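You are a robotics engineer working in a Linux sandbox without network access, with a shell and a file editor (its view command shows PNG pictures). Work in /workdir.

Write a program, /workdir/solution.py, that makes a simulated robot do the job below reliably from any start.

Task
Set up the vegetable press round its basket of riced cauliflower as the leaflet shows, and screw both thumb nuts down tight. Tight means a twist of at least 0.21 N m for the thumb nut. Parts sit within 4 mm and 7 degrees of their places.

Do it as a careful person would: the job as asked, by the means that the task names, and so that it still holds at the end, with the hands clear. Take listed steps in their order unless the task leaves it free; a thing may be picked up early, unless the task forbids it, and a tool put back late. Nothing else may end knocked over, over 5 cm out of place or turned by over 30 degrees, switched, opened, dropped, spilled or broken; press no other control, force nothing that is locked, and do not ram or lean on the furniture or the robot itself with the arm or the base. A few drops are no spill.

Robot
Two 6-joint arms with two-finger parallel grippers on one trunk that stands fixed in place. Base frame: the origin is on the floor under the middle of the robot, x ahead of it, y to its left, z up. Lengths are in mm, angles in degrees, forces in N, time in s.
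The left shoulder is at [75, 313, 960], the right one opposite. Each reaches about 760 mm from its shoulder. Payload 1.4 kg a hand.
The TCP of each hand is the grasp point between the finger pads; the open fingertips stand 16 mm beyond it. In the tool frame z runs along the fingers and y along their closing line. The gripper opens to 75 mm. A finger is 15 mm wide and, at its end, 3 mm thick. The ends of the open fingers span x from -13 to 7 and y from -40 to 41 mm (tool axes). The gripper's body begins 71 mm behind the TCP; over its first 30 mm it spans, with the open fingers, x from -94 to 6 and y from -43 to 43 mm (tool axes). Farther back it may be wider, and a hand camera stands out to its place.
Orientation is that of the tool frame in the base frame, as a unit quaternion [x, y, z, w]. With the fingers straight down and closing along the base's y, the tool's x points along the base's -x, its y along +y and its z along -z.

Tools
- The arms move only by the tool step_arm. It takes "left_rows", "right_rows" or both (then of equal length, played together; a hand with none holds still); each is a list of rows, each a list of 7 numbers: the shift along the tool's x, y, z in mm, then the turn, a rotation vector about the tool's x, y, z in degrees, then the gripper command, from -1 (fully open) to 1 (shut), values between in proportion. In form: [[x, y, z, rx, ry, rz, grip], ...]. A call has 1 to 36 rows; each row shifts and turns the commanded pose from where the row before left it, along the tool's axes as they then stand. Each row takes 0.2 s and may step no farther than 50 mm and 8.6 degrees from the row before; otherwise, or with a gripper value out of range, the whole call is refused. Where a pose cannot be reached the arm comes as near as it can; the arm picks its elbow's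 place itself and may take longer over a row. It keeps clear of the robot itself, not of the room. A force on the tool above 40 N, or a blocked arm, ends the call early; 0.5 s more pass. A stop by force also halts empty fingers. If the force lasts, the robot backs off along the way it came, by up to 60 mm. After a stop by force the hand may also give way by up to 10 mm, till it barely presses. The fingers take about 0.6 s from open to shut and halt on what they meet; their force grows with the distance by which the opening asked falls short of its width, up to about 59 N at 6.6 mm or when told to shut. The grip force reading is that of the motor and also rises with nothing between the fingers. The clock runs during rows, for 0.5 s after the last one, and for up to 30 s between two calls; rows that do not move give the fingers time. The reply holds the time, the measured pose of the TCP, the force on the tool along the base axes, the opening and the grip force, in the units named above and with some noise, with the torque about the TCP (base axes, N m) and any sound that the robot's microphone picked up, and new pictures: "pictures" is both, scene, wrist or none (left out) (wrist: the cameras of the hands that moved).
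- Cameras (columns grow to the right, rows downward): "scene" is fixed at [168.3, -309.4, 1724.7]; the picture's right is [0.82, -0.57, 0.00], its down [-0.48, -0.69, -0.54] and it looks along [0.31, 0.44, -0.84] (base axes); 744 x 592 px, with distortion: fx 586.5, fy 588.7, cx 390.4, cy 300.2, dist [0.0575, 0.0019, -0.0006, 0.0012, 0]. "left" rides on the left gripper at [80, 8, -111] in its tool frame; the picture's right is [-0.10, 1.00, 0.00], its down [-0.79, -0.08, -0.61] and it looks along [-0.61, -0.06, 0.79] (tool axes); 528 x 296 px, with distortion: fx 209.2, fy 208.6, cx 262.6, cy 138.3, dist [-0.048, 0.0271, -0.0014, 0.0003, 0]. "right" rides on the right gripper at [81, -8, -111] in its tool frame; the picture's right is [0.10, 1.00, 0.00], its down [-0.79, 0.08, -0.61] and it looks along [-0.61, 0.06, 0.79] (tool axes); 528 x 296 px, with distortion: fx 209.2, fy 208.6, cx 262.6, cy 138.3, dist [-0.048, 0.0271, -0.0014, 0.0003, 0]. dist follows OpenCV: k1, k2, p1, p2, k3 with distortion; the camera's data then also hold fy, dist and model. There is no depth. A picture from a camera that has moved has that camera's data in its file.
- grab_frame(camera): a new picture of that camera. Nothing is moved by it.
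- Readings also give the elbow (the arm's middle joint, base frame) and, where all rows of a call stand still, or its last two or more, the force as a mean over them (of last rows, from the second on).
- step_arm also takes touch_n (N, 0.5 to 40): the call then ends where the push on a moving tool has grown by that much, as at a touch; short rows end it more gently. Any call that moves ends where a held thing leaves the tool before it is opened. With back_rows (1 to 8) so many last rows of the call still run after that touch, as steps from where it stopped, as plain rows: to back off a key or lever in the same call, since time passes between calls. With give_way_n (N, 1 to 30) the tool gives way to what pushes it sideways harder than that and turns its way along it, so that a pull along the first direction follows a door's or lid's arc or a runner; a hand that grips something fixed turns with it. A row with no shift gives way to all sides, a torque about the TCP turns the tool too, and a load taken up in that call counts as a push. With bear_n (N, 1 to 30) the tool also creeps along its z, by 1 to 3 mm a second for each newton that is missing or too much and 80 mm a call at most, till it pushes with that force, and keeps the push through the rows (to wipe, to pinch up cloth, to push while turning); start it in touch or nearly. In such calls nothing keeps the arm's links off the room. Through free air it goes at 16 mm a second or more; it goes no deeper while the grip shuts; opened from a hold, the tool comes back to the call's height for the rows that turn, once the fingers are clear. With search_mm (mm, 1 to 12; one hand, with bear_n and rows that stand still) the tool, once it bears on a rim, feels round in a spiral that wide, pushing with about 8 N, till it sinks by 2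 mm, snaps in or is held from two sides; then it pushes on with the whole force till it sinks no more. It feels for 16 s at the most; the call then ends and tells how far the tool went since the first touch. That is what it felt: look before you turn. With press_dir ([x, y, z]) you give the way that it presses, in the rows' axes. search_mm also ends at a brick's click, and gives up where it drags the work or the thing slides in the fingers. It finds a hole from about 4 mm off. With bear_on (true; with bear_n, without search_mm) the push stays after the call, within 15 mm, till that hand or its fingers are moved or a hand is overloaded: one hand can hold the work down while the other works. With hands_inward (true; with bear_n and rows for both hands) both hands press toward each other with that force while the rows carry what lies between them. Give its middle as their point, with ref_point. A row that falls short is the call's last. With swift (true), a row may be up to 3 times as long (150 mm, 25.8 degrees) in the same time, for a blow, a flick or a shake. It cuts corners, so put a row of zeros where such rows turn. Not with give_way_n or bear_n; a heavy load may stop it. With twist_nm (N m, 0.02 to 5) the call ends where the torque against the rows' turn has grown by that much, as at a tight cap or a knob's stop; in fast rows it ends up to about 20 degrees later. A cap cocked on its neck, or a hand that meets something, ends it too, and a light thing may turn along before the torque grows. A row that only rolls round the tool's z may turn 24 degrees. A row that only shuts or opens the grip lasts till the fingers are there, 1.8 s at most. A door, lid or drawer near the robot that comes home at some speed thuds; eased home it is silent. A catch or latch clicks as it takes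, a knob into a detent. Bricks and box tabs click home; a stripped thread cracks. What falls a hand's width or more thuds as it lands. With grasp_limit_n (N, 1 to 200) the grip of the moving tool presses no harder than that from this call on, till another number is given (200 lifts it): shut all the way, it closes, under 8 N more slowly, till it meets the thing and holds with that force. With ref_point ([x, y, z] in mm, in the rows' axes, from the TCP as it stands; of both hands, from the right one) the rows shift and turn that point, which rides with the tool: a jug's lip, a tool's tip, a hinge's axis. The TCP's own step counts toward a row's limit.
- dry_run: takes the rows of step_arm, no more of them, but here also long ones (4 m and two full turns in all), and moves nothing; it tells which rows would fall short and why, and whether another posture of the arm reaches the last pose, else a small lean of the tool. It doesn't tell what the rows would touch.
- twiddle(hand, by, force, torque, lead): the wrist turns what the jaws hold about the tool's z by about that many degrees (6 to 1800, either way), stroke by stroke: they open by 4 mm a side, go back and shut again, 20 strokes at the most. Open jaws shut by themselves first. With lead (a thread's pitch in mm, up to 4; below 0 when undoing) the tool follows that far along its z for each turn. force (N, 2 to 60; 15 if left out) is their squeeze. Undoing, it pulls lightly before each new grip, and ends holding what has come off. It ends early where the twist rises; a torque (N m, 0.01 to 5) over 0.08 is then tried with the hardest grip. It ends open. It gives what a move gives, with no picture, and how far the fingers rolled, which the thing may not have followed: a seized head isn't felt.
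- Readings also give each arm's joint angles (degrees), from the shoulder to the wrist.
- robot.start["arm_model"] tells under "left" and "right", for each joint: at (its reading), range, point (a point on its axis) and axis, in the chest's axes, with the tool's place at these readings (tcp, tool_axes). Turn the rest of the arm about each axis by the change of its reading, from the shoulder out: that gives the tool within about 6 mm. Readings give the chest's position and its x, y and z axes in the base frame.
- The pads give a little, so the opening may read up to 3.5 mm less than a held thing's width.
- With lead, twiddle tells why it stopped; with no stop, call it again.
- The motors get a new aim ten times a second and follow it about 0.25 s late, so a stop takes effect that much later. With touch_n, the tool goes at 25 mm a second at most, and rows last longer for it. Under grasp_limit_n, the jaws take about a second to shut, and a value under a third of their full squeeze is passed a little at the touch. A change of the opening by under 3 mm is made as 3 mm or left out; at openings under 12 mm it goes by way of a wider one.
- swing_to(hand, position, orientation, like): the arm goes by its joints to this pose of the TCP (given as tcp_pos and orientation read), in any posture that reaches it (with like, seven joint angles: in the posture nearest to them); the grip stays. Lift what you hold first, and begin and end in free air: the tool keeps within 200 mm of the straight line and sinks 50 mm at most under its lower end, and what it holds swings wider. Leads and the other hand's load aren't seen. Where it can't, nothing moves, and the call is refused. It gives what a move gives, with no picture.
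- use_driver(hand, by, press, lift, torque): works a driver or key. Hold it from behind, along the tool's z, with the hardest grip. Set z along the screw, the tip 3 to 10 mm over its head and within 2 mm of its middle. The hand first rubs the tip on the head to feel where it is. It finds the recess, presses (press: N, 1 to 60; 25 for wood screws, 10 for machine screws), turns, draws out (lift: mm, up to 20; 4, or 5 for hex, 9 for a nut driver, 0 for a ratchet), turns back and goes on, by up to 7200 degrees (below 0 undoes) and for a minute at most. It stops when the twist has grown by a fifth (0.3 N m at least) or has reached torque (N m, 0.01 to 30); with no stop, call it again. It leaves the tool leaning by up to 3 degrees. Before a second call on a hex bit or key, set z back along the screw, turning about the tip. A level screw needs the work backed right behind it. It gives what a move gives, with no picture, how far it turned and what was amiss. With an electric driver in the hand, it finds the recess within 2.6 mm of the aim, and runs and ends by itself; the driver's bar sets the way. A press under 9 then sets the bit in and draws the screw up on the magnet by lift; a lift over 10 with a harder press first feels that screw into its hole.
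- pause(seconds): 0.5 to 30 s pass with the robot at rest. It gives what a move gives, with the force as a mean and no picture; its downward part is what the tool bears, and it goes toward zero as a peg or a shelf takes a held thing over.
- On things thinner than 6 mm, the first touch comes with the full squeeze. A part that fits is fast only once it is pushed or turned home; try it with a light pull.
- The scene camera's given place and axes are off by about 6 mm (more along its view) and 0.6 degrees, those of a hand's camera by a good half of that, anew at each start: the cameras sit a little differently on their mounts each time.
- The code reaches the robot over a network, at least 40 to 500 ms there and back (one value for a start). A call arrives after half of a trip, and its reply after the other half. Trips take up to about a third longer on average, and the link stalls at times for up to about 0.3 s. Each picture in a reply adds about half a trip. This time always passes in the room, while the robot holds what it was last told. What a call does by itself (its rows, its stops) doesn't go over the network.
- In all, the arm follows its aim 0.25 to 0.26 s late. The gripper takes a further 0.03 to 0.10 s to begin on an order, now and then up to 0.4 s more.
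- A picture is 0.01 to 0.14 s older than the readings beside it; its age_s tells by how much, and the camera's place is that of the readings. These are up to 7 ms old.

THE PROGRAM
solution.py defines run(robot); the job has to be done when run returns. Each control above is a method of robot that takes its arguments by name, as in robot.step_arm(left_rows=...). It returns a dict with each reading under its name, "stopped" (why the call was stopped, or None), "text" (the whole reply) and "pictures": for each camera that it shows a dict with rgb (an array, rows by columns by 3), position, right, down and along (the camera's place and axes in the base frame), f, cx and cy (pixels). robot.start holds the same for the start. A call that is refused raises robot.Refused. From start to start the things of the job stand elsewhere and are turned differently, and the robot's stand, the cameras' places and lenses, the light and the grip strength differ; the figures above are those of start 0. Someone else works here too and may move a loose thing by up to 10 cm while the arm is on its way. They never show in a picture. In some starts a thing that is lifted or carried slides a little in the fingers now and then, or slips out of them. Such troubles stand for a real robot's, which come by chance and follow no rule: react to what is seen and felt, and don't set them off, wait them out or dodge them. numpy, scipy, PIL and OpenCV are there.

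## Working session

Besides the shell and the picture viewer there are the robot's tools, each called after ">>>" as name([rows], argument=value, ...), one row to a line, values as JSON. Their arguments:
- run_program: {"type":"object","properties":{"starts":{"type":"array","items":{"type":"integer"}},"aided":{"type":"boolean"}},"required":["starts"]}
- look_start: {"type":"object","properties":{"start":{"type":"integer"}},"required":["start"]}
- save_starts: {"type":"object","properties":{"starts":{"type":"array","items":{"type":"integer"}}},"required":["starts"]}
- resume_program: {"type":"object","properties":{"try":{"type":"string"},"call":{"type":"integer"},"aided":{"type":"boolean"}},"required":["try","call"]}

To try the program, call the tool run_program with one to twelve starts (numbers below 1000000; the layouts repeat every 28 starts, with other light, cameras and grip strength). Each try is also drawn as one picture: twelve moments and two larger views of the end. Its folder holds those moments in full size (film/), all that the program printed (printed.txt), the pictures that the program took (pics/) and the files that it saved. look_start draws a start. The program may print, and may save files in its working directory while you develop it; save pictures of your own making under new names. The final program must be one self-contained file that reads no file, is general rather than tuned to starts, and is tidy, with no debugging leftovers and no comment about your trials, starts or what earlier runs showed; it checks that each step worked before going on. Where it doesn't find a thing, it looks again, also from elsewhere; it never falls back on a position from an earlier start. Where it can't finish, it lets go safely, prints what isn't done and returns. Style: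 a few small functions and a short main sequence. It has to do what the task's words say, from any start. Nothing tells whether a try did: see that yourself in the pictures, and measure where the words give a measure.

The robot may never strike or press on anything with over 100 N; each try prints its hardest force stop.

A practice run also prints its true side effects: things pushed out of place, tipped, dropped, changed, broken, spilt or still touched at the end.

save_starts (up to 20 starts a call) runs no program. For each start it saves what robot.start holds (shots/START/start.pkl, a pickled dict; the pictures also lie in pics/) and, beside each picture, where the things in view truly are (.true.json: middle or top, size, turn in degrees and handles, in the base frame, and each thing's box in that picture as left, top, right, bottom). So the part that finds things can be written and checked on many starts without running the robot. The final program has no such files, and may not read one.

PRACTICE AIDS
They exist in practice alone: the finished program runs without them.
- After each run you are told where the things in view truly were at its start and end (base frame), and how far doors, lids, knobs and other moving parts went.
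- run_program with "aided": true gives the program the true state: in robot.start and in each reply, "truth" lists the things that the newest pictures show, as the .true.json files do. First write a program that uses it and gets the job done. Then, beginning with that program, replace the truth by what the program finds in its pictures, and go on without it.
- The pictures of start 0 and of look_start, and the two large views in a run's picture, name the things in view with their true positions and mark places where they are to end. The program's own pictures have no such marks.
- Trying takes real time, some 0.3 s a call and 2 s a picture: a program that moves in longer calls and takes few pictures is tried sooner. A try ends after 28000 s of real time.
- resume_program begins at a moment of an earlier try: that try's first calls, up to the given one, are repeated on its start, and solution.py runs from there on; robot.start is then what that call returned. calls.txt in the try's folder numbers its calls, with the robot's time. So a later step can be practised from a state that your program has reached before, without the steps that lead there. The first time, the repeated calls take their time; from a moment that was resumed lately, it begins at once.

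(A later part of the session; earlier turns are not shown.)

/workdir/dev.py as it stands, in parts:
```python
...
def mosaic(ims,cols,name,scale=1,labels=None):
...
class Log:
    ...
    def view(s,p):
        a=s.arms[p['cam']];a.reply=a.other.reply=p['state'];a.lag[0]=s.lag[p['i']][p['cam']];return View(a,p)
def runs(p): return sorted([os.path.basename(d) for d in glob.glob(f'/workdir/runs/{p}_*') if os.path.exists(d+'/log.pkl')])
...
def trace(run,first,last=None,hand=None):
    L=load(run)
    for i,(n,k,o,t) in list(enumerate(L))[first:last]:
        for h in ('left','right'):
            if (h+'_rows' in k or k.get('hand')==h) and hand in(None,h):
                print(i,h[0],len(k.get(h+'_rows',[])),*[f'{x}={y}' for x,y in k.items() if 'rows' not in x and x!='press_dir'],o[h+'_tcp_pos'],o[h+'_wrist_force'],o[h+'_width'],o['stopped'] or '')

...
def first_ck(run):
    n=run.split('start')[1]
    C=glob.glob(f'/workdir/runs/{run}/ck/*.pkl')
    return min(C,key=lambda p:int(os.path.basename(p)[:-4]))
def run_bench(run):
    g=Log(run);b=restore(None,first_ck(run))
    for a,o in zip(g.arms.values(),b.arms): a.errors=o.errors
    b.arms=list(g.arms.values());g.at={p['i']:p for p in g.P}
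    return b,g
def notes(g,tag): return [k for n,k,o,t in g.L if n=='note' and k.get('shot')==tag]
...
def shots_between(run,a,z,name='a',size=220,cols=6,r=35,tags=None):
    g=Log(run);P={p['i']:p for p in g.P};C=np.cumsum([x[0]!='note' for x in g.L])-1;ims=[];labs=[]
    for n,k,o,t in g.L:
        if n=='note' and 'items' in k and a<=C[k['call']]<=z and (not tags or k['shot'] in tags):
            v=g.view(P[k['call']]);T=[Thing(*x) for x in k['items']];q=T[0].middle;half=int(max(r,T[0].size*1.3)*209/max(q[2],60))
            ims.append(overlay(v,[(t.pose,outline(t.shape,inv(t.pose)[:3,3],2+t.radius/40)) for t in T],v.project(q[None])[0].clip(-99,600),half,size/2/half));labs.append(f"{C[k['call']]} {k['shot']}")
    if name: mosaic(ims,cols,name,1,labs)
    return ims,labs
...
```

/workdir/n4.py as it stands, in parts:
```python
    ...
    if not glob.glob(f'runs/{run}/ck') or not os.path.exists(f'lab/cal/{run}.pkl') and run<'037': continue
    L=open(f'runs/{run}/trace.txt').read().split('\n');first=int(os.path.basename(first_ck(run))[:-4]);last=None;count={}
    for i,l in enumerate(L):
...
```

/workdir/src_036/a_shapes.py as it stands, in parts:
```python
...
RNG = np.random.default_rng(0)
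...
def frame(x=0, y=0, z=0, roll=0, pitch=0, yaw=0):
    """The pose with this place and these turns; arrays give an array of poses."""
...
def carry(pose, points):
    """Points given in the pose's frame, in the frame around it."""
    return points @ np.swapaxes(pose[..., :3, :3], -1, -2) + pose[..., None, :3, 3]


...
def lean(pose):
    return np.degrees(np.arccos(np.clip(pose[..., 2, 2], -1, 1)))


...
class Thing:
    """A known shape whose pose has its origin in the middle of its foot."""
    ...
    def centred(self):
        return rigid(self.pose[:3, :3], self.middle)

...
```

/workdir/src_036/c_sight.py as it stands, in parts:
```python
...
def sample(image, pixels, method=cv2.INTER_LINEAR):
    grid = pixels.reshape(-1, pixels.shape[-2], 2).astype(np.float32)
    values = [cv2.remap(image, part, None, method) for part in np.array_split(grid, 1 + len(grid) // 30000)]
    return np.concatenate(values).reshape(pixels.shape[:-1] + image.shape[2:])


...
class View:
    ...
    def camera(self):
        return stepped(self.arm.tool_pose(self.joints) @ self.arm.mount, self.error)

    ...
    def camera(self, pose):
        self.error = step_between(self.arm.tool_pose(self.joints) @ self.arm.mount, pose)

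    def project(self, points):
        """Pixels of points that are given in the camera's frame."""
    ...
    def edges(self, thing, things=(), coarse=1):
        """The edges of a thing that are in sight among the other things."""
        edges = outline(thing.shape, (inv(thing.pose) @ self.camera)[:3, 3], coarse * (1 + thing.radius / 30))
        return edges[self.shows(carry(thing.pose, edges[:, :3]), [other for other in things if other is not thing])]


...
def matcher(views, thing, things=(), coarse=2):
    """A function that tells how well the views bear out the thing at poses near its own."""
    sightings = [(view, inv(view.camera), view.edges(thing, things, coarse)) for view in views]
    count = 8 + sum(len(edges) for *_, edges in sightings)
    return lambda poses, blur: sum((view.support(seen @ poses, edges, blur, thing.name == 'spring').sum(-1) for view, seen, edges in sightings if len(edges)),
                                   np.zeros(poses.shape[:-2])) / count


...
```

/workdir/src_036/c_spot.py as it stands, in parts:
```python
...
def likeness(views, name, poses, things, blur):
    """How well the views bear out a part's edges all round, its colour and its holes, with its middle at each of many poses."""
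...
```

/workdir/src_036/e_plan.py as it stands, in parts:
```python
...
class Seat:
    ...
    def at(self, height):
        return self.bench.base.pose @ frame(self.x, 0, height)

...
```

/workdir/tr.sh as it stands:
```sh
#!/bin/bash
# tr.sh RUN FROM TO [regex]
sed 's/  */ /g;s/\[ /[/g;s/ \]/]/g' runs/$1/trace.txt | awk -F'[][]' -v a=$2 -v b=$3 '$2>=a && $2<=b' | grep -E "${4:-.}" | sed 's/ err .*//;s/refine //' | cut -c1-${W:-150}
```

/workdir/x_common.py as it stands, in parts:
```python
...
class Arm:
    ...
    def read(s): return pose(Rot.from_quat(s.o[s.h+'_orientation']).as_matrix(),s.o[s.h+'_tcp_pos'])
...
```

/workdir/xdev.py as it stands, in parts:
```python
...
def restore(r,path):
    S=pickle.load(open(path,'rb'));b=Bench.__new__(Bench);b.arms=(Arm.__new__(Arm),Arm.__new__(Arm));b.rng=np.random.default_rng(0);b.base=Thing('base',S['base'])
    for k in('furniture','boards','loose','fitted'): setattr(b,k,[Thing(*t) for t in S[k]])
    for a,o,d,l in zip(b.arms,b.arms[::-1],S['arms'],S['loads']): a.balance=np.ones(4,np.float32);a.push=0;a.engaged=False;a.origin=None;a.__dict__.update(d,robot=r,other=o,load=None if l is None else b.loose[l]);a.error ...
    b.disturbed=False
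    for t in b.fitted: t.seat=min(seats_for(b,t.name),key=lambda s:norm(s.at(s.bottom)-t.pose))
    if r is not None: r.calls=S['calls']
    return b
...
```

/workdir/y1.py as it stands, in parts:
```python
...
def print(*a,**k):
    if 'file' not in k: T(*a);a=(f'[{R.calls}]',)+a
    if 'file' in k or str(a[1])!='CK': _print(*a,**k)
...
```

>>> run_program(starts=[350,352,353,343,349,355,336,358])

```text
start 350: the program ran to its end; ended at 1812 s after 1114 calls; force stops 0; side effects: none; picture: runs/037_start350/film.png
truly, at the start (base frame, mm): press base middle [472.0, 166.0, 857.0], turned 7.0 degrees; drip pan middle [528.0, 492.0, 760.0], turned -90.0 degrees; drain grid middle [333.0, 552.0, 760.0], turned -23.0 degrees; press basket middle [617.0, -139.0, 785.0], turned -79.0 degrees; press plate middle [401.0, -147.0, 765.0], turned -88.0 degrees; pusher block middle [339.0, 374.0, 778.0], turned -130.0 degrees; cross bar middle [447.0, -308.0, 755.0], turned -35.0 degrees; spring middle [587.0, 332.0, 766.0], turned -158.0 degrees; spring collar middle [476.0, 331.0, 752.0], turned 35.0 degrees; spring middle [544.0, -26.0, 766.0], turned -74.0 degrees; spring collar middle [342.0, -31.0, 752.0], turned -120.0 degrees; thumb nut middle [419.0, 337.0, 758.0], turned -90.0 degrees; thumb nut middle [401.0, -45.0, 758.0], turned -88.0 degrees; parts board middle [466.0, -150.0, 751.0], turned -88.0 degrees; parts board middle [448.0, 437.0, 751.0], turned -90.0 degrees
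truly, at the end (base frame, mm): press base middle [472.0, 166.0, 857.0], turned 7.0 degrees; drip pan middle [471.0, 165.0, 782.0], turned -42.0 degrees; drain grid middle [472.0, 166.0, 785.0], turned -8.0 degrees; press basket middle [473.0, 166.0, 816.0], turned -40.0 degrees; press plate middle [472.0, 165.0, 846.0], turned -107.0 degrees; pusher block middle [471.0, 165.0, 869.0], turned 70.0 degrees; cross bar middle [472.0, 165.0, 908.0], turned 7.0 degrees; spring middle [377.0, 154.0, 934.0], turned 170.0 degrees; spring collar middle [566.0, 177.0, 957.0], turned 31.0 degrees; spring middle [566.0, 177.0, 935.0], turned -61.0 degrees; spring collar middle [378.0, 153.0, 957.0], turned -37.0 degrees; thumb nut middle [377.0, 154.0, 972.0], turned 48.0 degrees; thumb nut middle [566.0, 178.0, 972.0], turned -86.0 degrees; parts board middle [448.0, 437.0, 751.0], turned -90.0 degrees; parts board middle [466.0, -150.0, 751.0], turned -88.0 degrees
[546] Trying again: the collar is no longer where it was.
[630] Trying again: the thumb nut is no longer where it was.
[1113] done

start 352: the program crashed; ended at 624 s after 319 calls; force stops 0; side effects: press bar is still touched; picture: runs/037_start352/film.png
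truly, at the start (base frame, mm): press base middle [467.0, -149.0, 857.0], turned 152.0 degrees; drip pan middle [730.0, 68.0, 760.0], turned -128.0 degrees; drain grid middle [601.0, 170.0, 760.0], turned -128.0 degrees; press basket middle [344.0, -484.0, 785.0], turned 176.0 degrees; press plate middle [221.0, -346.0, 765.0], turned -128.0 degrees; pusher block middle [471.0, 109.0, 778.0], turned 16.0 degrees; cross bar middle [179.0, -536.0, 753.0], turned 133.0 degrees; spring middle [656.0, -50.0, 766.0], turned -44.0 degrees; spring collar middle [612.0, -67.0, 752.0], turned 143.0 degrees; spring middle [444.0, -324.0, 758.0], turned -101.0 degrees; spring collar middle [320.0, -303.0, 752.0], turned 67.0 degrees; thumb nut middle [560.0, 2.0, 758.0], turned -35.0 degrees; thumb nut middle [264.0, -221.0, 758.0], turned -111.0 degrees; parts board middle [269.0, -390.0, 751.0], turned -128.0 degrees
truly, at the end (base frame, mm): press base middle [467.0, -149.0, 857.0], turned 152.0 degrees; drip pan middle [466.0, -149.0, 782.0], turned 154.0 degrees; drain grid middle [466.0, -149.0, 786.0], turned -175.0 degrees; press basket middle [467.0, -149.0, 817.0], turned 145.0 degrees; press plate middle [467.0, -150.0, 847.0], turned -179.0 degrees; pusher block middle [468.0, -150.0, 870.0], turned 23.0 degrees; cross bar middle [471.0, -152.0, 1001.0], turned 153.0 degrees; spring middle [656.0, -50.0, 766.0], turned -44.0 degrees; spring collar middle [612.0, -67.0, 752.0], turned 143.0 degrees; spring middle [444.0, -324.0, 758.0], turned -101.0 degrees; spring collar middle [320.0, -303.0, 752.0], turned 67.0 degrees; thumb nut middle [560.0, 2.0, 758.0], turned -35.0 degrees; thumb nut middle [264.0, -221.0, 758.0], turned -111.0 degrees; parts board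 middle [634.0, 74.0, 751.0], turned -128.0 degrees; press leaflet middle [814.0, -151.0, 873.0], turned -128.0 degrees; parts board middle [269.0, -390.0, 751.0], turned -128.0 degrees
Traceback (most recent call last):
  File "solution.py", line 1619, in run
    try: main(r)
         ~~~~^^^
  File "solution.py", line 1703, in main
    if any(t.name==name for t in b.loose): T('==',name);fit_parts(b,name);checkpoint(b,name)
                                                        ~~~~~~~~~^^^^^^^^
  File "solution.py", line 1470, in fit_parts
    install(bench, part)
    ~~~~~~~^^^^^^^^^^^^^
  File "solution.py", line 1458, in install
    persist(bench, fit_part, part, part.seat, 12)
    ~~~~~~~^^^^^^^^^^^^^^^^^^^^^^^^^^^^^^^^^^^^^^
  File "solution.py", line 1447, in persist
    if step(bench, part, target):
       ~~~~^^^^^^^^^^^^^^^^^^^^^
  File "solution.py", line 1436, in fit_part
    move_on(bench, part, seat)
    ~~~~~~~^^^^^^^^^^^^^^^^^^^
  File "solution.py", line 1420, in move_on
    set_in(bench, leg.arm, seat)
    ~~~~~~^^^^^^^^^^^^^^^^^^^^^^
  File "solution.py", line 1377, in set_in
    align(bench, arm, frame(z=8) @ mouth, gripped)
    ~~~~~^^^^^^^^^^^^^^^^^^^^^^^^^^^^^^^^^^^^^^^^^
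  File "solution.py", line 1331, in align
    latest = weigh_slips(views, arm, gripped, bench.things) - SLIP_DOUBTS
             ~~~~~~~~~~~^^^^^^^^^^^^^^^^^^^^^^^^^^^^^^^^^^^
  File "solution.py", line 1313, in weigh_slips
    if len(edges := view.edges(part, things)):
                    ~~~~~~~~~~^^^^^^^^^^^^^^
  File "solution.py", line 628, in edges
    return edges[self.shows(carry(thing.pose, edges[:, :3]), [other for other in things if other is not thing])]
                 ~~~~~~~~~~^^^^^^^^^^^^^^^^^^^^^^^^^^^^^^^^^^^^^^^^^^^^^^^^^^^^^^^^^^^^^^^^^^^^^^^^^^^^^^^^^^^^
  File "solution.py", line 612, in shows
    shown = sample(self.clear, self.project(rays[:, None]))[:, 0] > 0
            ~~~~~~^^^^^^^^^^^^^^^^^^^^^^^^^^^^^^^^^^^^^^^^^
  File "solution.py", line 482, in sample
    values = [cv2.remap(image, part, None, method) for part in np.array_split(grid, 1 + len(grid) // 30000)]
              ~~~~~~~~~^^^^^^^^^^^^^^^^^^^^^^^^^^^
cv2.error: OpenCV(4.12.0) /io/opencv/modules/imgproc/src/imgwarp.cpp:1703: error: (-215:Assertion failed) !_map1.empty() in function 'remap'

start 353: the program ran to its end; ended at 2042 s after 1375 calls; force stops 0; side effects: none; picture: runs/037_start353/film.png
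truly, at the start (base frame, mm): press base middle [500.0, 121.0, 857.0], turned 159.0 degrees; drip pan middle [616.0, 442.0, 760.0], turned -96.0 degrees; drain grid middle [409.0, 486.0, 760.0], turned 157.0 degrees; press basket middle [627.0, -231.0, 785.0], turned 168.0 degrees; press plate middle [418.0, -179.0, 765.0], turned -99.0 degrees; pusher block middle [411.0, 314.0, 778.0], turned -96.0 degrees; cross bar middle [431.0, -344.0, 755.0], turned -41.0 degrees; spring middle [667.0, 309.0, 766.0], turned -113.0 degrees; spring collar middle [578.0, 263.0, 752.0], turned 108.0 degrees; spring middle [577.0, -123.0, 766.0], turned 99.0 degrees; spring collar middle [424.0, -82.0, 752.0], turned 127.0 degrees; thumb nut middle [497.0, 254.0, 754.0], turned -9.0 degrees; thumb nut middle [317.0, -44.0, 750.0], turned -121.0 degrees; parts board middle [481.0, -194.0, 751.0], turned -99.0 degrees; parts board middle [531.0, 396.0, 751.0], turned -96.0 degrees
truly, at the end (base frame, mm): press base middle [500.0, 121.0, 857.0], turned 159.0 degrees; drip pan middle [500.0, 120.0, 782.0], turned -69.0 degrees; drain grid middle [499.0, 119.0, 785.0], turned 153.0 degrees; press basket middle [500.0, 119.0, 816.0], turned -160.0 degrees; press plate middle [500.0, 120.0, 846.0], turned -31.0 degrees; pusher block middle [499.0, 120.0, 869.0], turned -131.0 degrees; cross bar middle [500.0, 120.0, 908.0], turned -21.0 degrees; spring middle [589.0, 86.0, 935.0], turned -152.0 degrees; spring collar middle [412.0, 153.0, 957.0], turned 134.0 degrees; spring middle [412.0, 153.0, 934.0], turned -127.0 degrees; spring collar middle [590.0, 87.0, 957.0], turned 137.0 degrees; thumb nut middle [589.0, 87.0, 972.0], turned 27.0 degrees; thumb nut middle [412.0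, 154.0, 972.0], turned 52.0 degrees; parts board middle [481.0, -194.0, 751.0], turned -99.0 degrees; parts board middle [531.0, 396.0, 751.0], turned -96.0 degrees
[1374] done

start 343: the program ran to its end; ended at 1829 s after 971 calls; force stops 0; side effects: none; picture: runs/037_start343/film.png
truly, at the start (base frame, mm): press base middle [404.0, 186.0, 857.0], turned 28.0 degrees; drip pan middle [431.0, 552.0, 760.0], turned -84.0 degrees; drain grid middle [230.0, 567.0, 760.0], turned -50.0 degrees; press basket middle [613.0, -77.0, 782.0], turned -77.0 degrees; press plate middle [363.0, -96.0, 765.0], turned -86.0 degrees; pusher block middle [281.0, 405.0, 778.0], turned -158.0 degrees; cross bar middle [391.0, -251.0, 755.0], turned 31.0 degrees; spring middle [536.0, 427.0, 758.0], turned 64.0 degrees; spring collar middle [202.0, 371.0, 749.0], turned 92.0 degrees; spring middle [531.0, -142.0, 766.0], turned -65.0 degrees; spring collar middle [438.0, 17.0, 752.0], turned -44.0 degrees; thumb nut middle [393.0, 330.0, 756.0], turned 0.0 degrees; thumb nut middle [310.0, -8.0, 758.0], turned -139.0 degrees; parts board middle [428.0, -96.0, 751.0], turned -86.0 degrees; parts board middle [357.0, 489.0, 751.0], turned -84.0 degrees; press leaflet middle [662.0, 520.0, 873.0], turned -84.0 degrees
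truly, at the end (base frame, mm): press base middle [404.0, 186.0, 857.0], turned 28.0 degrees; drip pan middle [403.0, 185.0, 782.0], turned -21.0 degrees; drain grid middle [404.0, 186.0, 785.0], turned -3.0 degrees; press basket middle [405.0, 187.0, 816.0], turned -24.0 degrees; press plate middle [405.0, 186.0, 846.0], turned -91.0 degrees; pusher block middle [405.0, 186.0, 869.0], turned -162.0 degrees; cross bar middle [405.0, 185.0, 908.0], turned 28.0 degrees; spring middle [488.0, 229.0, 935.0], turned 29.0 degrees; spring collar middle [489.0, 230.0, 957.0], turned -177.0 degrees; thumb nut middle [488.0, 230.0, 972.0], turned 35.0 degrees; thumb nut middle [320.0, 142.0, 972.0], turned -27.0 degrees; parts board middle [357.0, 489.0, 751.0], turned -84.0 degrees; parts board middle [428.0, -96.0, 751.0], turned -86.0 degrees
[970] done

start 349: the program ran to its end; ended at 1937 s after 1098 calls; force stops 0; side effects: none; picture: runs/037_start349/film.png
truly, at the start (base frame, mm): press base middle [426.0, 58.0, 857.0], turned -167.0 degrees; drip pan middle [505.0, 391.0, 760.0], turned -92.0 degrees; drain grid middle [298.0, 484.0, 760.0], turned 87.0 degrees; press basket middle [543.0, -263.0, 785.0], turned -1.0 degrees; press plate middle [332.0, -242.0, 765.0], turned -92.0 degrees; pusher block middle [294.0, 323.0, 778.0], turned -170.0 degrees; cross bar middle [418.0, -408.0, 754.0], turned 6.0 degrees; spring middle [503.0, 268.0, 766.0], turned 51.0 degrees; spring collar middle [468.0, 218.0, 752.0], turned 105.0 degrees; spring middle [589.0, -173.0, 748.0], turned -88.0 degrees; spring collar middle [257.0, -114.0, 752.0], turned -36.0 degrees; thumb nut middle [388.0, 241.0, 758.0], turned -92.0 degrees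; thumb nut middle [405.0, -100.0, 754.0], turned 132.0 degrees; parts board middle [422.0, 340.0, 751.0], turned -92.0 degrees; parts board middle [397.0, -249.0, 751.0], turned -92.0 degrees; press leaflet middle [717.0, 355.0, 873.0], turned -90.0 degrees
truly, at the end (base frame, mm): press base middle [426.0, 58.0, 857.0], turned -167.0 degrees; drip pan middle [425.0, 58.0, 782.0], turned -14.0 degrees; drain grid middle [426.0, 59.0, 785.0], turned 0.0 degrees; press basket middle [426.0, 59.0, 816.0], turned 33.0 degrees; press plate middle [427.0, 59.0, 846.0], turned 70.0 degrees; pusher block middle [427.0, 60.0, 869.0], turned -167.0 degrees; cross bar middle [426.0, 57.0, 908.0], turned 12.0 degrees; spring middle [519.0, 78.0, 935.0], turned 67.0 degrees; spring collar middle [519.0, 78.0, 957.0], turned 93.0 degrees; spring middle [333.0, 38.0, 934.0], turned 154.0 degrees; spring collar middle [334.0, 37.0, 957.0], turned -9.0 degrees; thumb nut middle [333.0, 38.0, 972.0], turned 56.0 degrees; thumb nut middle [519.0, 79.0, 972.0], turned 148.0 degrees; parts board middle [397.0, -249.0, 751.0], turned -93.0 degrees; parts board middle [422.0, 340.0, 751.0], turned -92.0 degrees
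[1097] done

start 355: the program ran to its end; ended at 771 s after 434 calls; force stops 0; side effects: none; picture: runs/037_start355/film.png
truly, at the start (base frame, mm): press base middle [441.0, 68.0, 857.0], turned 4.0 degrees; drip pan middle [498.0, 437.0, 760.0], turned -87.0 degrees; drain grid middle [306.0, 436.0, 760.0], turned -26.0 degrees; press basket middle [601.0, -185.0, 785.0], turned 12.0 degrees; press plate middle [401.0, -215.0, 765.0], turned -84.0 degrees; pusher block middle [316.0, 278.0, 778.0], turned -87.0 degrees; cross bar middle [407.0, -348.0, 757.0], turned 168.0 degrees; spring middle [566.0, 223.0, 748.0], turned -167.0 degrees; spring collar middle [427.0, 237.0, 749.0], turned 177.0 degrees; spring middle [578.0, -71.0, 766.0], turned 27.0 degrees; spring collar middle [459.0, -113.0, 752.0], turned 10.0 degrees; thumb nut middle [379.0, 258.0, 758.0], turned -50.0 degrees; thumb nut middle [395.0, -75.0, 754.0], turned 88.0 degrees; parts board middle [466.0, -213.0, 751.0], turned -84.0 degrees; parts board middle [421.0, 378.0, 751.0], turned -87.0 degrees
truly, at the end (base frame, mm): press base middle [441.0, 68.0, 857.0], turned 4.0 degrees; drip pan middle [440.0, 69.0, 782.0], turned -20.0 degrees; drain grid middle [439.0, 69.0, 786.0], turned -130.0 degrees; press basket middle [440.0, 69.0, 817.0], turned 46.0 degrees; press plate middle [440.0, 69.0, 847.0], turned -81.0 degrees; pusher block middle [440.0, 68.0, 870.0], turned 108.0 degrees; cross bar middle [441.0, 68.0, 909.0], turned -176.0 degrees; spring middle [566.0, 223.0, 748.0], turned -167.0 degrees; spring collar middle [427.0, 237.0, 749.0], turned 177.0 degrees; spring middle [578.0, -71.0, 766.0], turned 27.0 degrees; spring collar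 middle [459.0, -113.0, 752.0], turned 10.0 degrees; thumb nut middle [379.0, 258.0, 758.0], turned -50.0 degrees; thumb nut middle [395.0, -75.0, 754.0], turned 88.0 degrees; parts board middle [421.0, 378.0, 751.0], turned -87.0 degrees; parts board middle [466.0, -213.0, 751.0], turned -84.0 degrees
[393] Trying again: the spring is no longer where it was.
[401] Trying again: the spring is no longer where it was.
[409] Trying again: the spring is no longer where it was.
[417] Trying again: the spring is no longer where it was.
[425] Trying again: the spring is no longer where it was.
[433] Not done: the spring is no longer where it was.

start 336: the program ran to its end; ended at 1582 s after 1006 calls; force stops 0; side effects: none; picture: runs/037_start336/film.png
truly, at the start (base frame, mm): press base middle [419.0, 266.0, 857.0], turned -178.0 degrees; drip pan middle [541.0, 580.0, 760.0], turned -84.0 degrees; drain grid middle [330.0, 568.0, 760.0], turned 170.0 degrees; press basket middle [657.0, -51.0, 785.0], turned 66.0 degrees; press plate middle [466.0, -72.0, 765.0], turned -84.0 degrees; pusher block middle [349.0, 434.0, 778.0], turned 94.0 degrees; cross bar middle [545.0, -213.0, 756.0], turned -150.0 degrees; spring middle [631.0, 459.0, 766.0], turned 106.0 degrees; spring collar middle [542.0, 427.0, 752.0], turned -12.0 degrees; spring middle [655.0, 66.0, 766.0], turned 79.0 degrees; spring collar middle [531.0, 70.0, 750.0], turned -5.0 degrees; thumb nut middle [449.0, 414.0, 758.0], turned -84.0 degrees; thumb nut middle [376.0, 60.0, 754.0], turned 141.0 degrees; parts board middle [468.0, 517.0, 751.0], turned -84.0 degrees; parts board middle [531.0, -70.0, 751.0], turned -84.0 degrees
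truly, at the end (base frame, mm): press base middle [419.0, 266.0, 857.0], turned -178.0 degrees; drip pan middle [420.0, 266.0, 782.0], turned -35.0 degrees; drain grid middle [421.0, 265.0, 785.0], turned -160.0 degrees; press basket middle [422.0, 265.0, 816.0], turned 138.0 degrees; press plate middle [420.0, 264.0, 846.0], turned -111.0 degrees; pusher block middle [420.0, 265.0, 869.0], turned 49.0 degrees; cross bar middle [420.0, 265.0, 908.0], turned -178.0 degrees; spring middle [325.0, 262.0, 934.0], turned 111.0 degrees; spring collar middle [324.0, 263.0, 957.0], turned 30.0 degrees; spring middle [515.0, 269.0, 935.0], turned 74.0 degrees; spring collar middle [514.0, 268.0, 957.0], turned -108.0 degrees; thumb nut middle [324.0, 263.0, 972.0], turned 74.0 degrees; thumb nut middle [514.0, 269.0, 972.0], turned 20.0 degrees; parts board middle [468.0, 517.0, 751.0], turned -84.0 degrees
[1005] done

start 358: the program ran to its end; ended at 1811 s after 1064 calls; force stops 0; side effects: none; picture: runs/037_start358/film.png
truly, at the start (base frame, mm): press base middle [376.0, 152.0, 857.0], turned -87.0 degrees; drip pan middle [413.0, 510.0, 760.0], turned -85.0 degrees; drain grid middle [249.0, 495.0, 760.0], turned -85.0 degrees; press basket middle [537.0, -92.0, 785.0], turned -147.0 degrees; press plate middle [327.0, -141.0, 765.0], turned -85.0 degrees; pusher block middle [238.0, 343.0, 778.0], turned -85.0 degrees; cross bar middle [445.0, -239.0, 757.0], turned -163.0 degrees; spring middle [453.0, 303.0, 748.0], turned -177.0 degrees; spring collar middle [392.0, 353.0, 752.0], turned -85.0 degrees; spring middle [524.0, 36.0, 758.0], turned 106.0 degrees; spring collar middle [428.0, -36.0, 752.0], turned -85.0 degrees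; thumb nut middle [247.0, -32.0, 758.0], turned -24.0 degrees; parts board middle [392.0, -140.0, 751.0], turned -85.0 degrees; parts board middle [338.0, 448.0, 751.0], turned -85.0 degrees
truly, at the end (base frame, mm): press base middle [376.0, 152.0, 857.0], turned -87.0 degrees; drip pan middle [376.0, 152.0, 782.0], turned 99.0 degrees; drain grid middle [378.0, 153.0, 785.0], turned -145.0 degrees; press basket middle [378.0, 154.0, 816.0], turned -130.0 degrees; press plate middle [377.0, 153.0, 846.0], turned -19.0 degrees; pusher block middle [377.0, 153.0, 869.0], turned -112.0 degrees; cross bar middle [376.0, 153.0, 908.0], turned -87.0 degrees; spring middle [381.0, 58.0, 934.0], turned -116.0 degrees; spring collar middle [371.0, 247.0, 957.0], turned -97.0 degrees; spring middle [371.0, 247.0, 935.0], turned 176.0 degrees; spring collar middle [381.0, 57.0, 957.0], turned -159.0 degrees; thumb nut middle [370.0, 247.0, 972.0], turned 112.0 degrees; thumb nut middle [381.0, 57.0, 972.0], turned 36.0 degrees; parts board middle [339.0, 448.0, 751.0], turned -85.0 degrees; parts board middle [392.0, -140.0, 751.0], turned -85.0 degrees
[429] Trying again: the fingers do not get round the spring.
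[445] Trying again: the fingers do not get round the spring.
[1063] done
```

```bash
cd /workdir; ls runs | tail -8; W=150 ./tr.sh 037_start355 380 434 | head -40; python3 -c "
from dev import *
shots_between('037_start355',385,410,tags=['take'],size=260,cols=3)"; grep -h -B3 'refine take' runs/03[4-7]*/trace.txt | grep -A1 'take spring' | grep -v '^--' | paste - - | sed 's/  */ /g' | awk '{print}' | sed -E 's/.*take spring (\w+) tilt (\S+) .*\] ([0-9]+)\s+\[[0-9]+\] refine take \S+ \[(.*)\] d .*/\3 \2 \4/' | awk '{print $1,$2,$NF}' | sort -k3 -n | head -30 | tr '\n' ';'
```

```text
037_start336
037_start343
037_start349
037_start350
037_start352
037_start353
037_start355
037_start358
[386] sits_at 0.57 [0.54 0.56] d [0.4 -0.9 0.2] [0.3 -0. 0.2] lean 0.3
[386] CK 386 cross bar
[386] == spring
[390] spot spring 2 2500 0.6 [565. 222. 749.] 90
[390] examine 0.28 [0.26 0.28] d [-3.1 -0.3 0.4] [5.4 3. 0.] lean 89.6
[390] examine 0.28 [0.26 0.29] d [0.7 -0.2 -0.6] [1.1 -0.4 -0.] lean 89.7
[390] examined spring [0.69 0.7] [566. 221. 748.] 90
[390] take spring left tilt 70 [566. 221. 748.] 90
[393] take 0.18 [0.27 0.18 0.04] d [1.1 0.2 -0.7] [0.3 -0.4 -0.] lean 89.3
[393] Trying again: the spring is no longer where it was.
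[398] spot spring 2 2500 0.63 [566. 221. 750.] 93
[398] examine 0.22 [0.22 0.21] d [-0.4 -0.4 0.2] [-1.1 1.5 0.] lean 90.8
[398] examine 0.23 [0.22 0.22] d [1.1 -0.1 -2.] [-1.1 -1.9 -0.] lean 91.2
[398] examined spring [0.7 0.73] [566. 221. 748.] 91
[398] take spring left tilt 75 [566. 221. 748.] 91
[401] take 0.15 [0.13 0.24 0.06] d [1.5 1. -1.3] [-0.9 -1.3 -0.] lean 90.2
[401] Trying again: the spring is no longer where it was.
[406] spot spring 2 2500 0.65 [567. 220. 747.] 91
[406] examine 0.27 [0.34 0.18] d [-1. -0.2 -0.4] [0.2 -1.4 -0.1] lean 88.7
[406] examine 0.25 [0.33 0.16] d [0.1 1.2 -0.3] [-1. 0.6 -0.] lean 91.1
[406] examined spring [0.74 0.69] [567. 221. 747.] 91
[406] take spring left tilt 75 [567. 221. 747.] 91
[409] take 0.15 [0.19 0.17 0.08] d [1.3 1.7 -0.8] [-0.7 -0.5 -0.] lean 90.6
[409] Trying again: the spring is no longer where it was.
[414] spot spring 2 2500 0.64 [566. 221. 750.] 88
[414] examine 0.22 [0.23 0.18] d [-1.6 -1. 1.] [-1.5 -1.6 -0.] lean 88.8
[414] examine 0.22 [0.24 0.18] d [-0.5 0.7 -0.8] [-0.2 1.9 -0.] lean 90.0
[414] examined spring [0.71 0.61] [566. 221. 748.] 90
[414] take spring left tilt 70 [566. 221. 748.] 90
[417] take 0.16 [0.13 0.21 0.11] d [1.8 0.8 -1.1] [-1.4 0.6 0.] lean 91.0
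[417] Trying again: the spring is no longer where it was.
[422] spot spring 2 2500 0.61 [566. 221. 750.] 91
[422] examine 0.19 [0.35 0.01] d [0.9 -4.4 -2.8] [-0.3 2. 0.1] lean 93.1
[422] examine 0.14 [0.18 0.1] d [-0.9 0.4 -0.9] [0.9 1.1 -0.] lean 92.2
[422] examined spring [0.66 0.57] [565. 222. 748.] 92
[422] take spring left tilt 65 [565. 222. 748.] 92
[425] take 0.09 [0.16 0.1 -0.03] d [0.1 0.3 -0.1] [0.1 0.7 -0.] lean 92.9
[425] Trying again: the spring is no longer where it was.
[430] spot spring 2 2500 0.63 [567. 221. 749.] 87
[430] examine 0.27 [0.35 0.14] d [3. -3. -1.5] [-1.4 0.5 0.] lean 93.4
2 50 -0.13;1 50 -0.1;92 65 -0.03;93 70 0.03;90 70 0.04;91 75 0.06;91 75 0.08;90 70 0.11;92 85 0.14;92 65 0.17;88 65 0.23;1 50 0.24;95 80 0.27;1 40 0.28;92 55 0.28;1 25 0.3;2 40 0.31;3 50 0.31;91 -55 0.31;0 25 0.32;0 40 0.32;1 30 0.32;1 25 0.33;1 35 0.33;1 40 0.33;1 40 0.33;92 -55 0.33;94 70 0.33;1 45 0.34;1 45 0.34;
```

View /workdir/v/a.png

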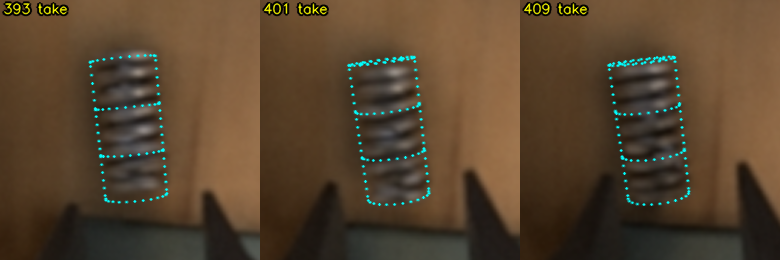

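```bash
cd /workdir; cat > n8.py <<'E'
"""last looks: match and likeness"""
from dev import *
import re
for run in sum([runs(p) for p in sys.argv[2:]],[])[int(sys.argv[1])::2]:
    if not glob.glob(f'runs/{run}/ck'): continue
    b,g=run_bench(run);C=np.cumsum([x[0]!='note' for x in g.L])-1;tr=open(f'runs/{run}/trace.txt').read()
    for a,o in zip(b.arms,restore(None,first_ck(run)).arms): a.balance=o.balance
    for k in notes(g,'take'):
        v=g.view(g.at[k['call']]);n,P=k['items'][0];p=Thing(n,v.camera@P);c=C[k['call']]
        rest=tr[tr.index(f'[{c}]    refine take'):];m=re.search(r'width|Trying again: .*|Not done',rest)
        q=Thing(n,frame(*RNG.choice([-1,1],2)*(8+p.radius/3))@p.pose)
        print(run,c,n.replace(' ','_'),round(lean(p.pose)),len(v.edges(p,b.slabs)),*[f'{matcher([v],x,b.slabs)(x.pose,1):.2f} {likeness([v],n,x.centred[None],b.slabs,1.5)[0]:.2f}' for x in (p,q)],m[0][-22:].replace(' ','_') if m else '-',flush=True)
E
python3 n8.py 0 034 035 036 037 > /tmp/n8_0.txt & python3 n8.py 1 034 035 036 037 > /tmp/n8_1.txt; wait; cat /tmp/n8_[01].txt | awk '$10!="width" || $6<.2' | sort -k3,3 -k6,6n; python3 - <<'E'
import numpy as np,collections
S=collections.defaultdict(list)
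for f in '01':
    for l in open(f'/tmp/n8_{f}.txt'):
        x=l.split()
        if x[9]=='width': S[x[2]].append(list(map(float,x[5:9])))
for n,s in S.items():
    s=np.array(s);print(n,len(s),'match',np.percentile(s[:,0],[0,5,50]),'like',np.percentile(s[:,1],[0,5,50]).round(2),'off match',np.percentile(s[:,2],[50,95]).round(2),'like',np.percentile(s[:,3],[50,95]).round(2))
E
```

```text
037_start350 546 collar 3 112 0.09 -0.06 0.01 -0.08 o_longer_where_it_was.
036_start307 381 cross_bar 3 113 -0.02 0.03 0.01 0.06 o_longer_where_it_was.
034_start283 341 cross_bar 1 137 0.08 0.13 0.02 0.14 o_longer_where_it_was.
036_start296 314 cross_bar 10 95 0.10 0.23 0.11 0.06 o_longer_where_it_was.
036_start296 306 cross_bar 1 93 0.12 0.24 -0.03 0.13 o_longer_where_it_was.
036_start319 305 cross_bar 1 137 0.18 0.10 0.18 0.14 t_round_the_cross_bar.
036_start325 468 spring 1 195 -0.13 0.05 -0.20 -0.13 o_longer_where_it_was.
035_start297 507 spring 1 192 -0.10 0.07 -0.06 0.11 o_longer_where_it_was.
037_start355 425 spring 93 150 -0.03 0.30 -0.27 -0.01 o_longer_where_it_was.
037_start355 433 spring 93 169 0.03 0.34 -0.30 -0.06 Not_done
037_start355 393 spring 89 150 0.04 0.41 -0.38 -0.08 o_longer_where_it_was.
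037_start355 401 spring 90 192 0.06 0.47 -0.37 -0.15 o_longer_where_it_was.
037_start355 409 spring 91 191 0.08 0.47 -0.36 -0.15 o_longer_where_it_was.
037_start355 417 spring 91 157 0.11 0.40 -0.33 0.00 o_longer_where_it_was.
036_start322 845 spring 91 195 0.14 0.42 -0.30 -0.10 width
034_start290 504 spring 91 150 0.17 0.47 -0.18 -0.08 width
037_start358 425 spring 88 155 0.23 0.38 -0.09 0.01 _get_round_the_spring.
037_start358 438 spring 93 192 0.33 0.45 -0.13 -0.07 _get_round_the_spring.
037_start350 630 thumb_nut 3 148 0.07 0.19 -0.06 -0.10 o_longer_where_it_was.
037_start350 638 thumb_nut 6 149 0.16 0.48 -0.04 -0.12 width
036_start304 640 thumb_nut 85 67 0.19 0.06 0.08 -0.08 width
drip_pan 33 match [0.3   0.376 0.49 ] like [0.38 0.38 0.56] off match [0.07 0.14] like [0.14 0.2 ]
drain_grid 33 match [0.47  0.486 0.65 ] like [0.5  0.5  0.71] off match [0.   0.05] like [0.12 0.18]
basket 35 match [0.32  0.445 0.55 ] like [0.31 0.4  0.51] off match [0.02 0.16] like [0.11 0.16]
press_plate 33 match [0.21  0.508 0.59 ] like [0.4  0.54 0.67] off match [0.02 0.07] like [0.09 0.19]
pusher_block 34 match [0.28   0.4105 0.65  ] like [0.48 0.56 0.77] off match [-0.01  0.07] like [0.08 0.2 ]
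cross_bar 44 match [0.27 0.43 0.56] like [0.07 0.19 0.34] off match [0.03 0.16] like [0.08 0.14]
spring 64 match [0.14   0.2715 0.4   ] like [0.36 0.38 0.49] off match [-0.12  0.04] like [-0.02  0.28]
collar 57 match [0.29 0.32 0.49] like [0.37 0.43 0.61] off match [-0.03  0.07] like [-0.1   0.08]
thumb_nut 54 match [0.16   0.2325 0.38  ] like [0.06 0.22 0.59] off match [-0.01  0.1 ] like [-0.08  0.04]
```

```bash
cd /workdir; cat > n9.py <<'E'
from dev import *
ims=[];labs=[]
for run in ['037_start358','037_start350','037_start336']:
    b,g=run_bench(run);V=[g.view(p) for p in g.P[:30]]
    for k,B in enumerate(b.boards):
        x,y=np.mgrid[170:-170:-1.,150:-150:-1.];P=carry(B.pose,np.dstack([x,y,0*x+8]));acc=[];W=[]
        for v in V:
            q=carry(inv(v.camera),P);px=v.project(q);w=sample(v.clear,px)*(q[...,2]>20)*(250/norm(q,axis=2))**4
            acc.append(sample(v.picture['rgb'],px)*w[...,None]);W.append(w)
        im=(np.sum(acc,0)/(np.sum(W,0)[...,None]+1e-6)*1.4).clip(0,255).astype(np.uint8)
        for t in range(-100,101,50): im[170-t,::6]=255;im[::6,150-t]=255
        ims.append(im);labs.append(f'{run[-3:]} {"LR"[k]}')
mosaic(ims,4,'a',1.1,labs)
E
python3 n9.py;  W=150 ./tr.sh 037_start358 420 470 | grep -v examine\ 
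```

```text
[422] spot spring 2 2500 0.57 [455. 302. 748.] 88
[422] examined spring [0.69 0.81] [455. 302. 747.] 88
[422] take spring left tilt 65 [455. 302. 747.] 88
[425] take 0.33 [0.32 0.36 0.23] d [0.9 0.2 -0.4] [0. -0. -0.] lean 87.7
[429] Trying again: the fingers do not get round the spring.
[435] spot spring 2 2500 0.57 [456. 299. 750.] 94
[435] examined spring [0.68 0.75] [455. 301. 747.] 94
[435] take spring left tilt 70 [455. 301. 747.] 94
[438] take 0.33 [0.26 0.35 0.33] d [-0. 1.7 -0.7] [0.4 -1.4 0.] lean 92.6
[445] Trying again: the fingers do not get round the spring.
[451] spot spring 2 2500 0.55 [457. 304. 751.] 80
[451] examined spring [0.64 0.62] [455. 304. 750.] 80
[451] take spring left tilt -55 [455. 304. 750.] 80
[454] take 0.29 [0.24 0.16 0.44] d [-0.9 -0.2 -0.1] [-1. 1.1 0.] lean 81.7
[461] width 15.8 [2.8 0. 2.1]
[465] align 0.33 [0.17 0.54] d [-0. 0.3 -0.3] [0. -0.3 0.] lean 6.3
[469] align 0.33 [0.14 0.3 0.5] d [-0.2 0.1 -0.3] [0.3 -0.9 0.] lean 1.0
```

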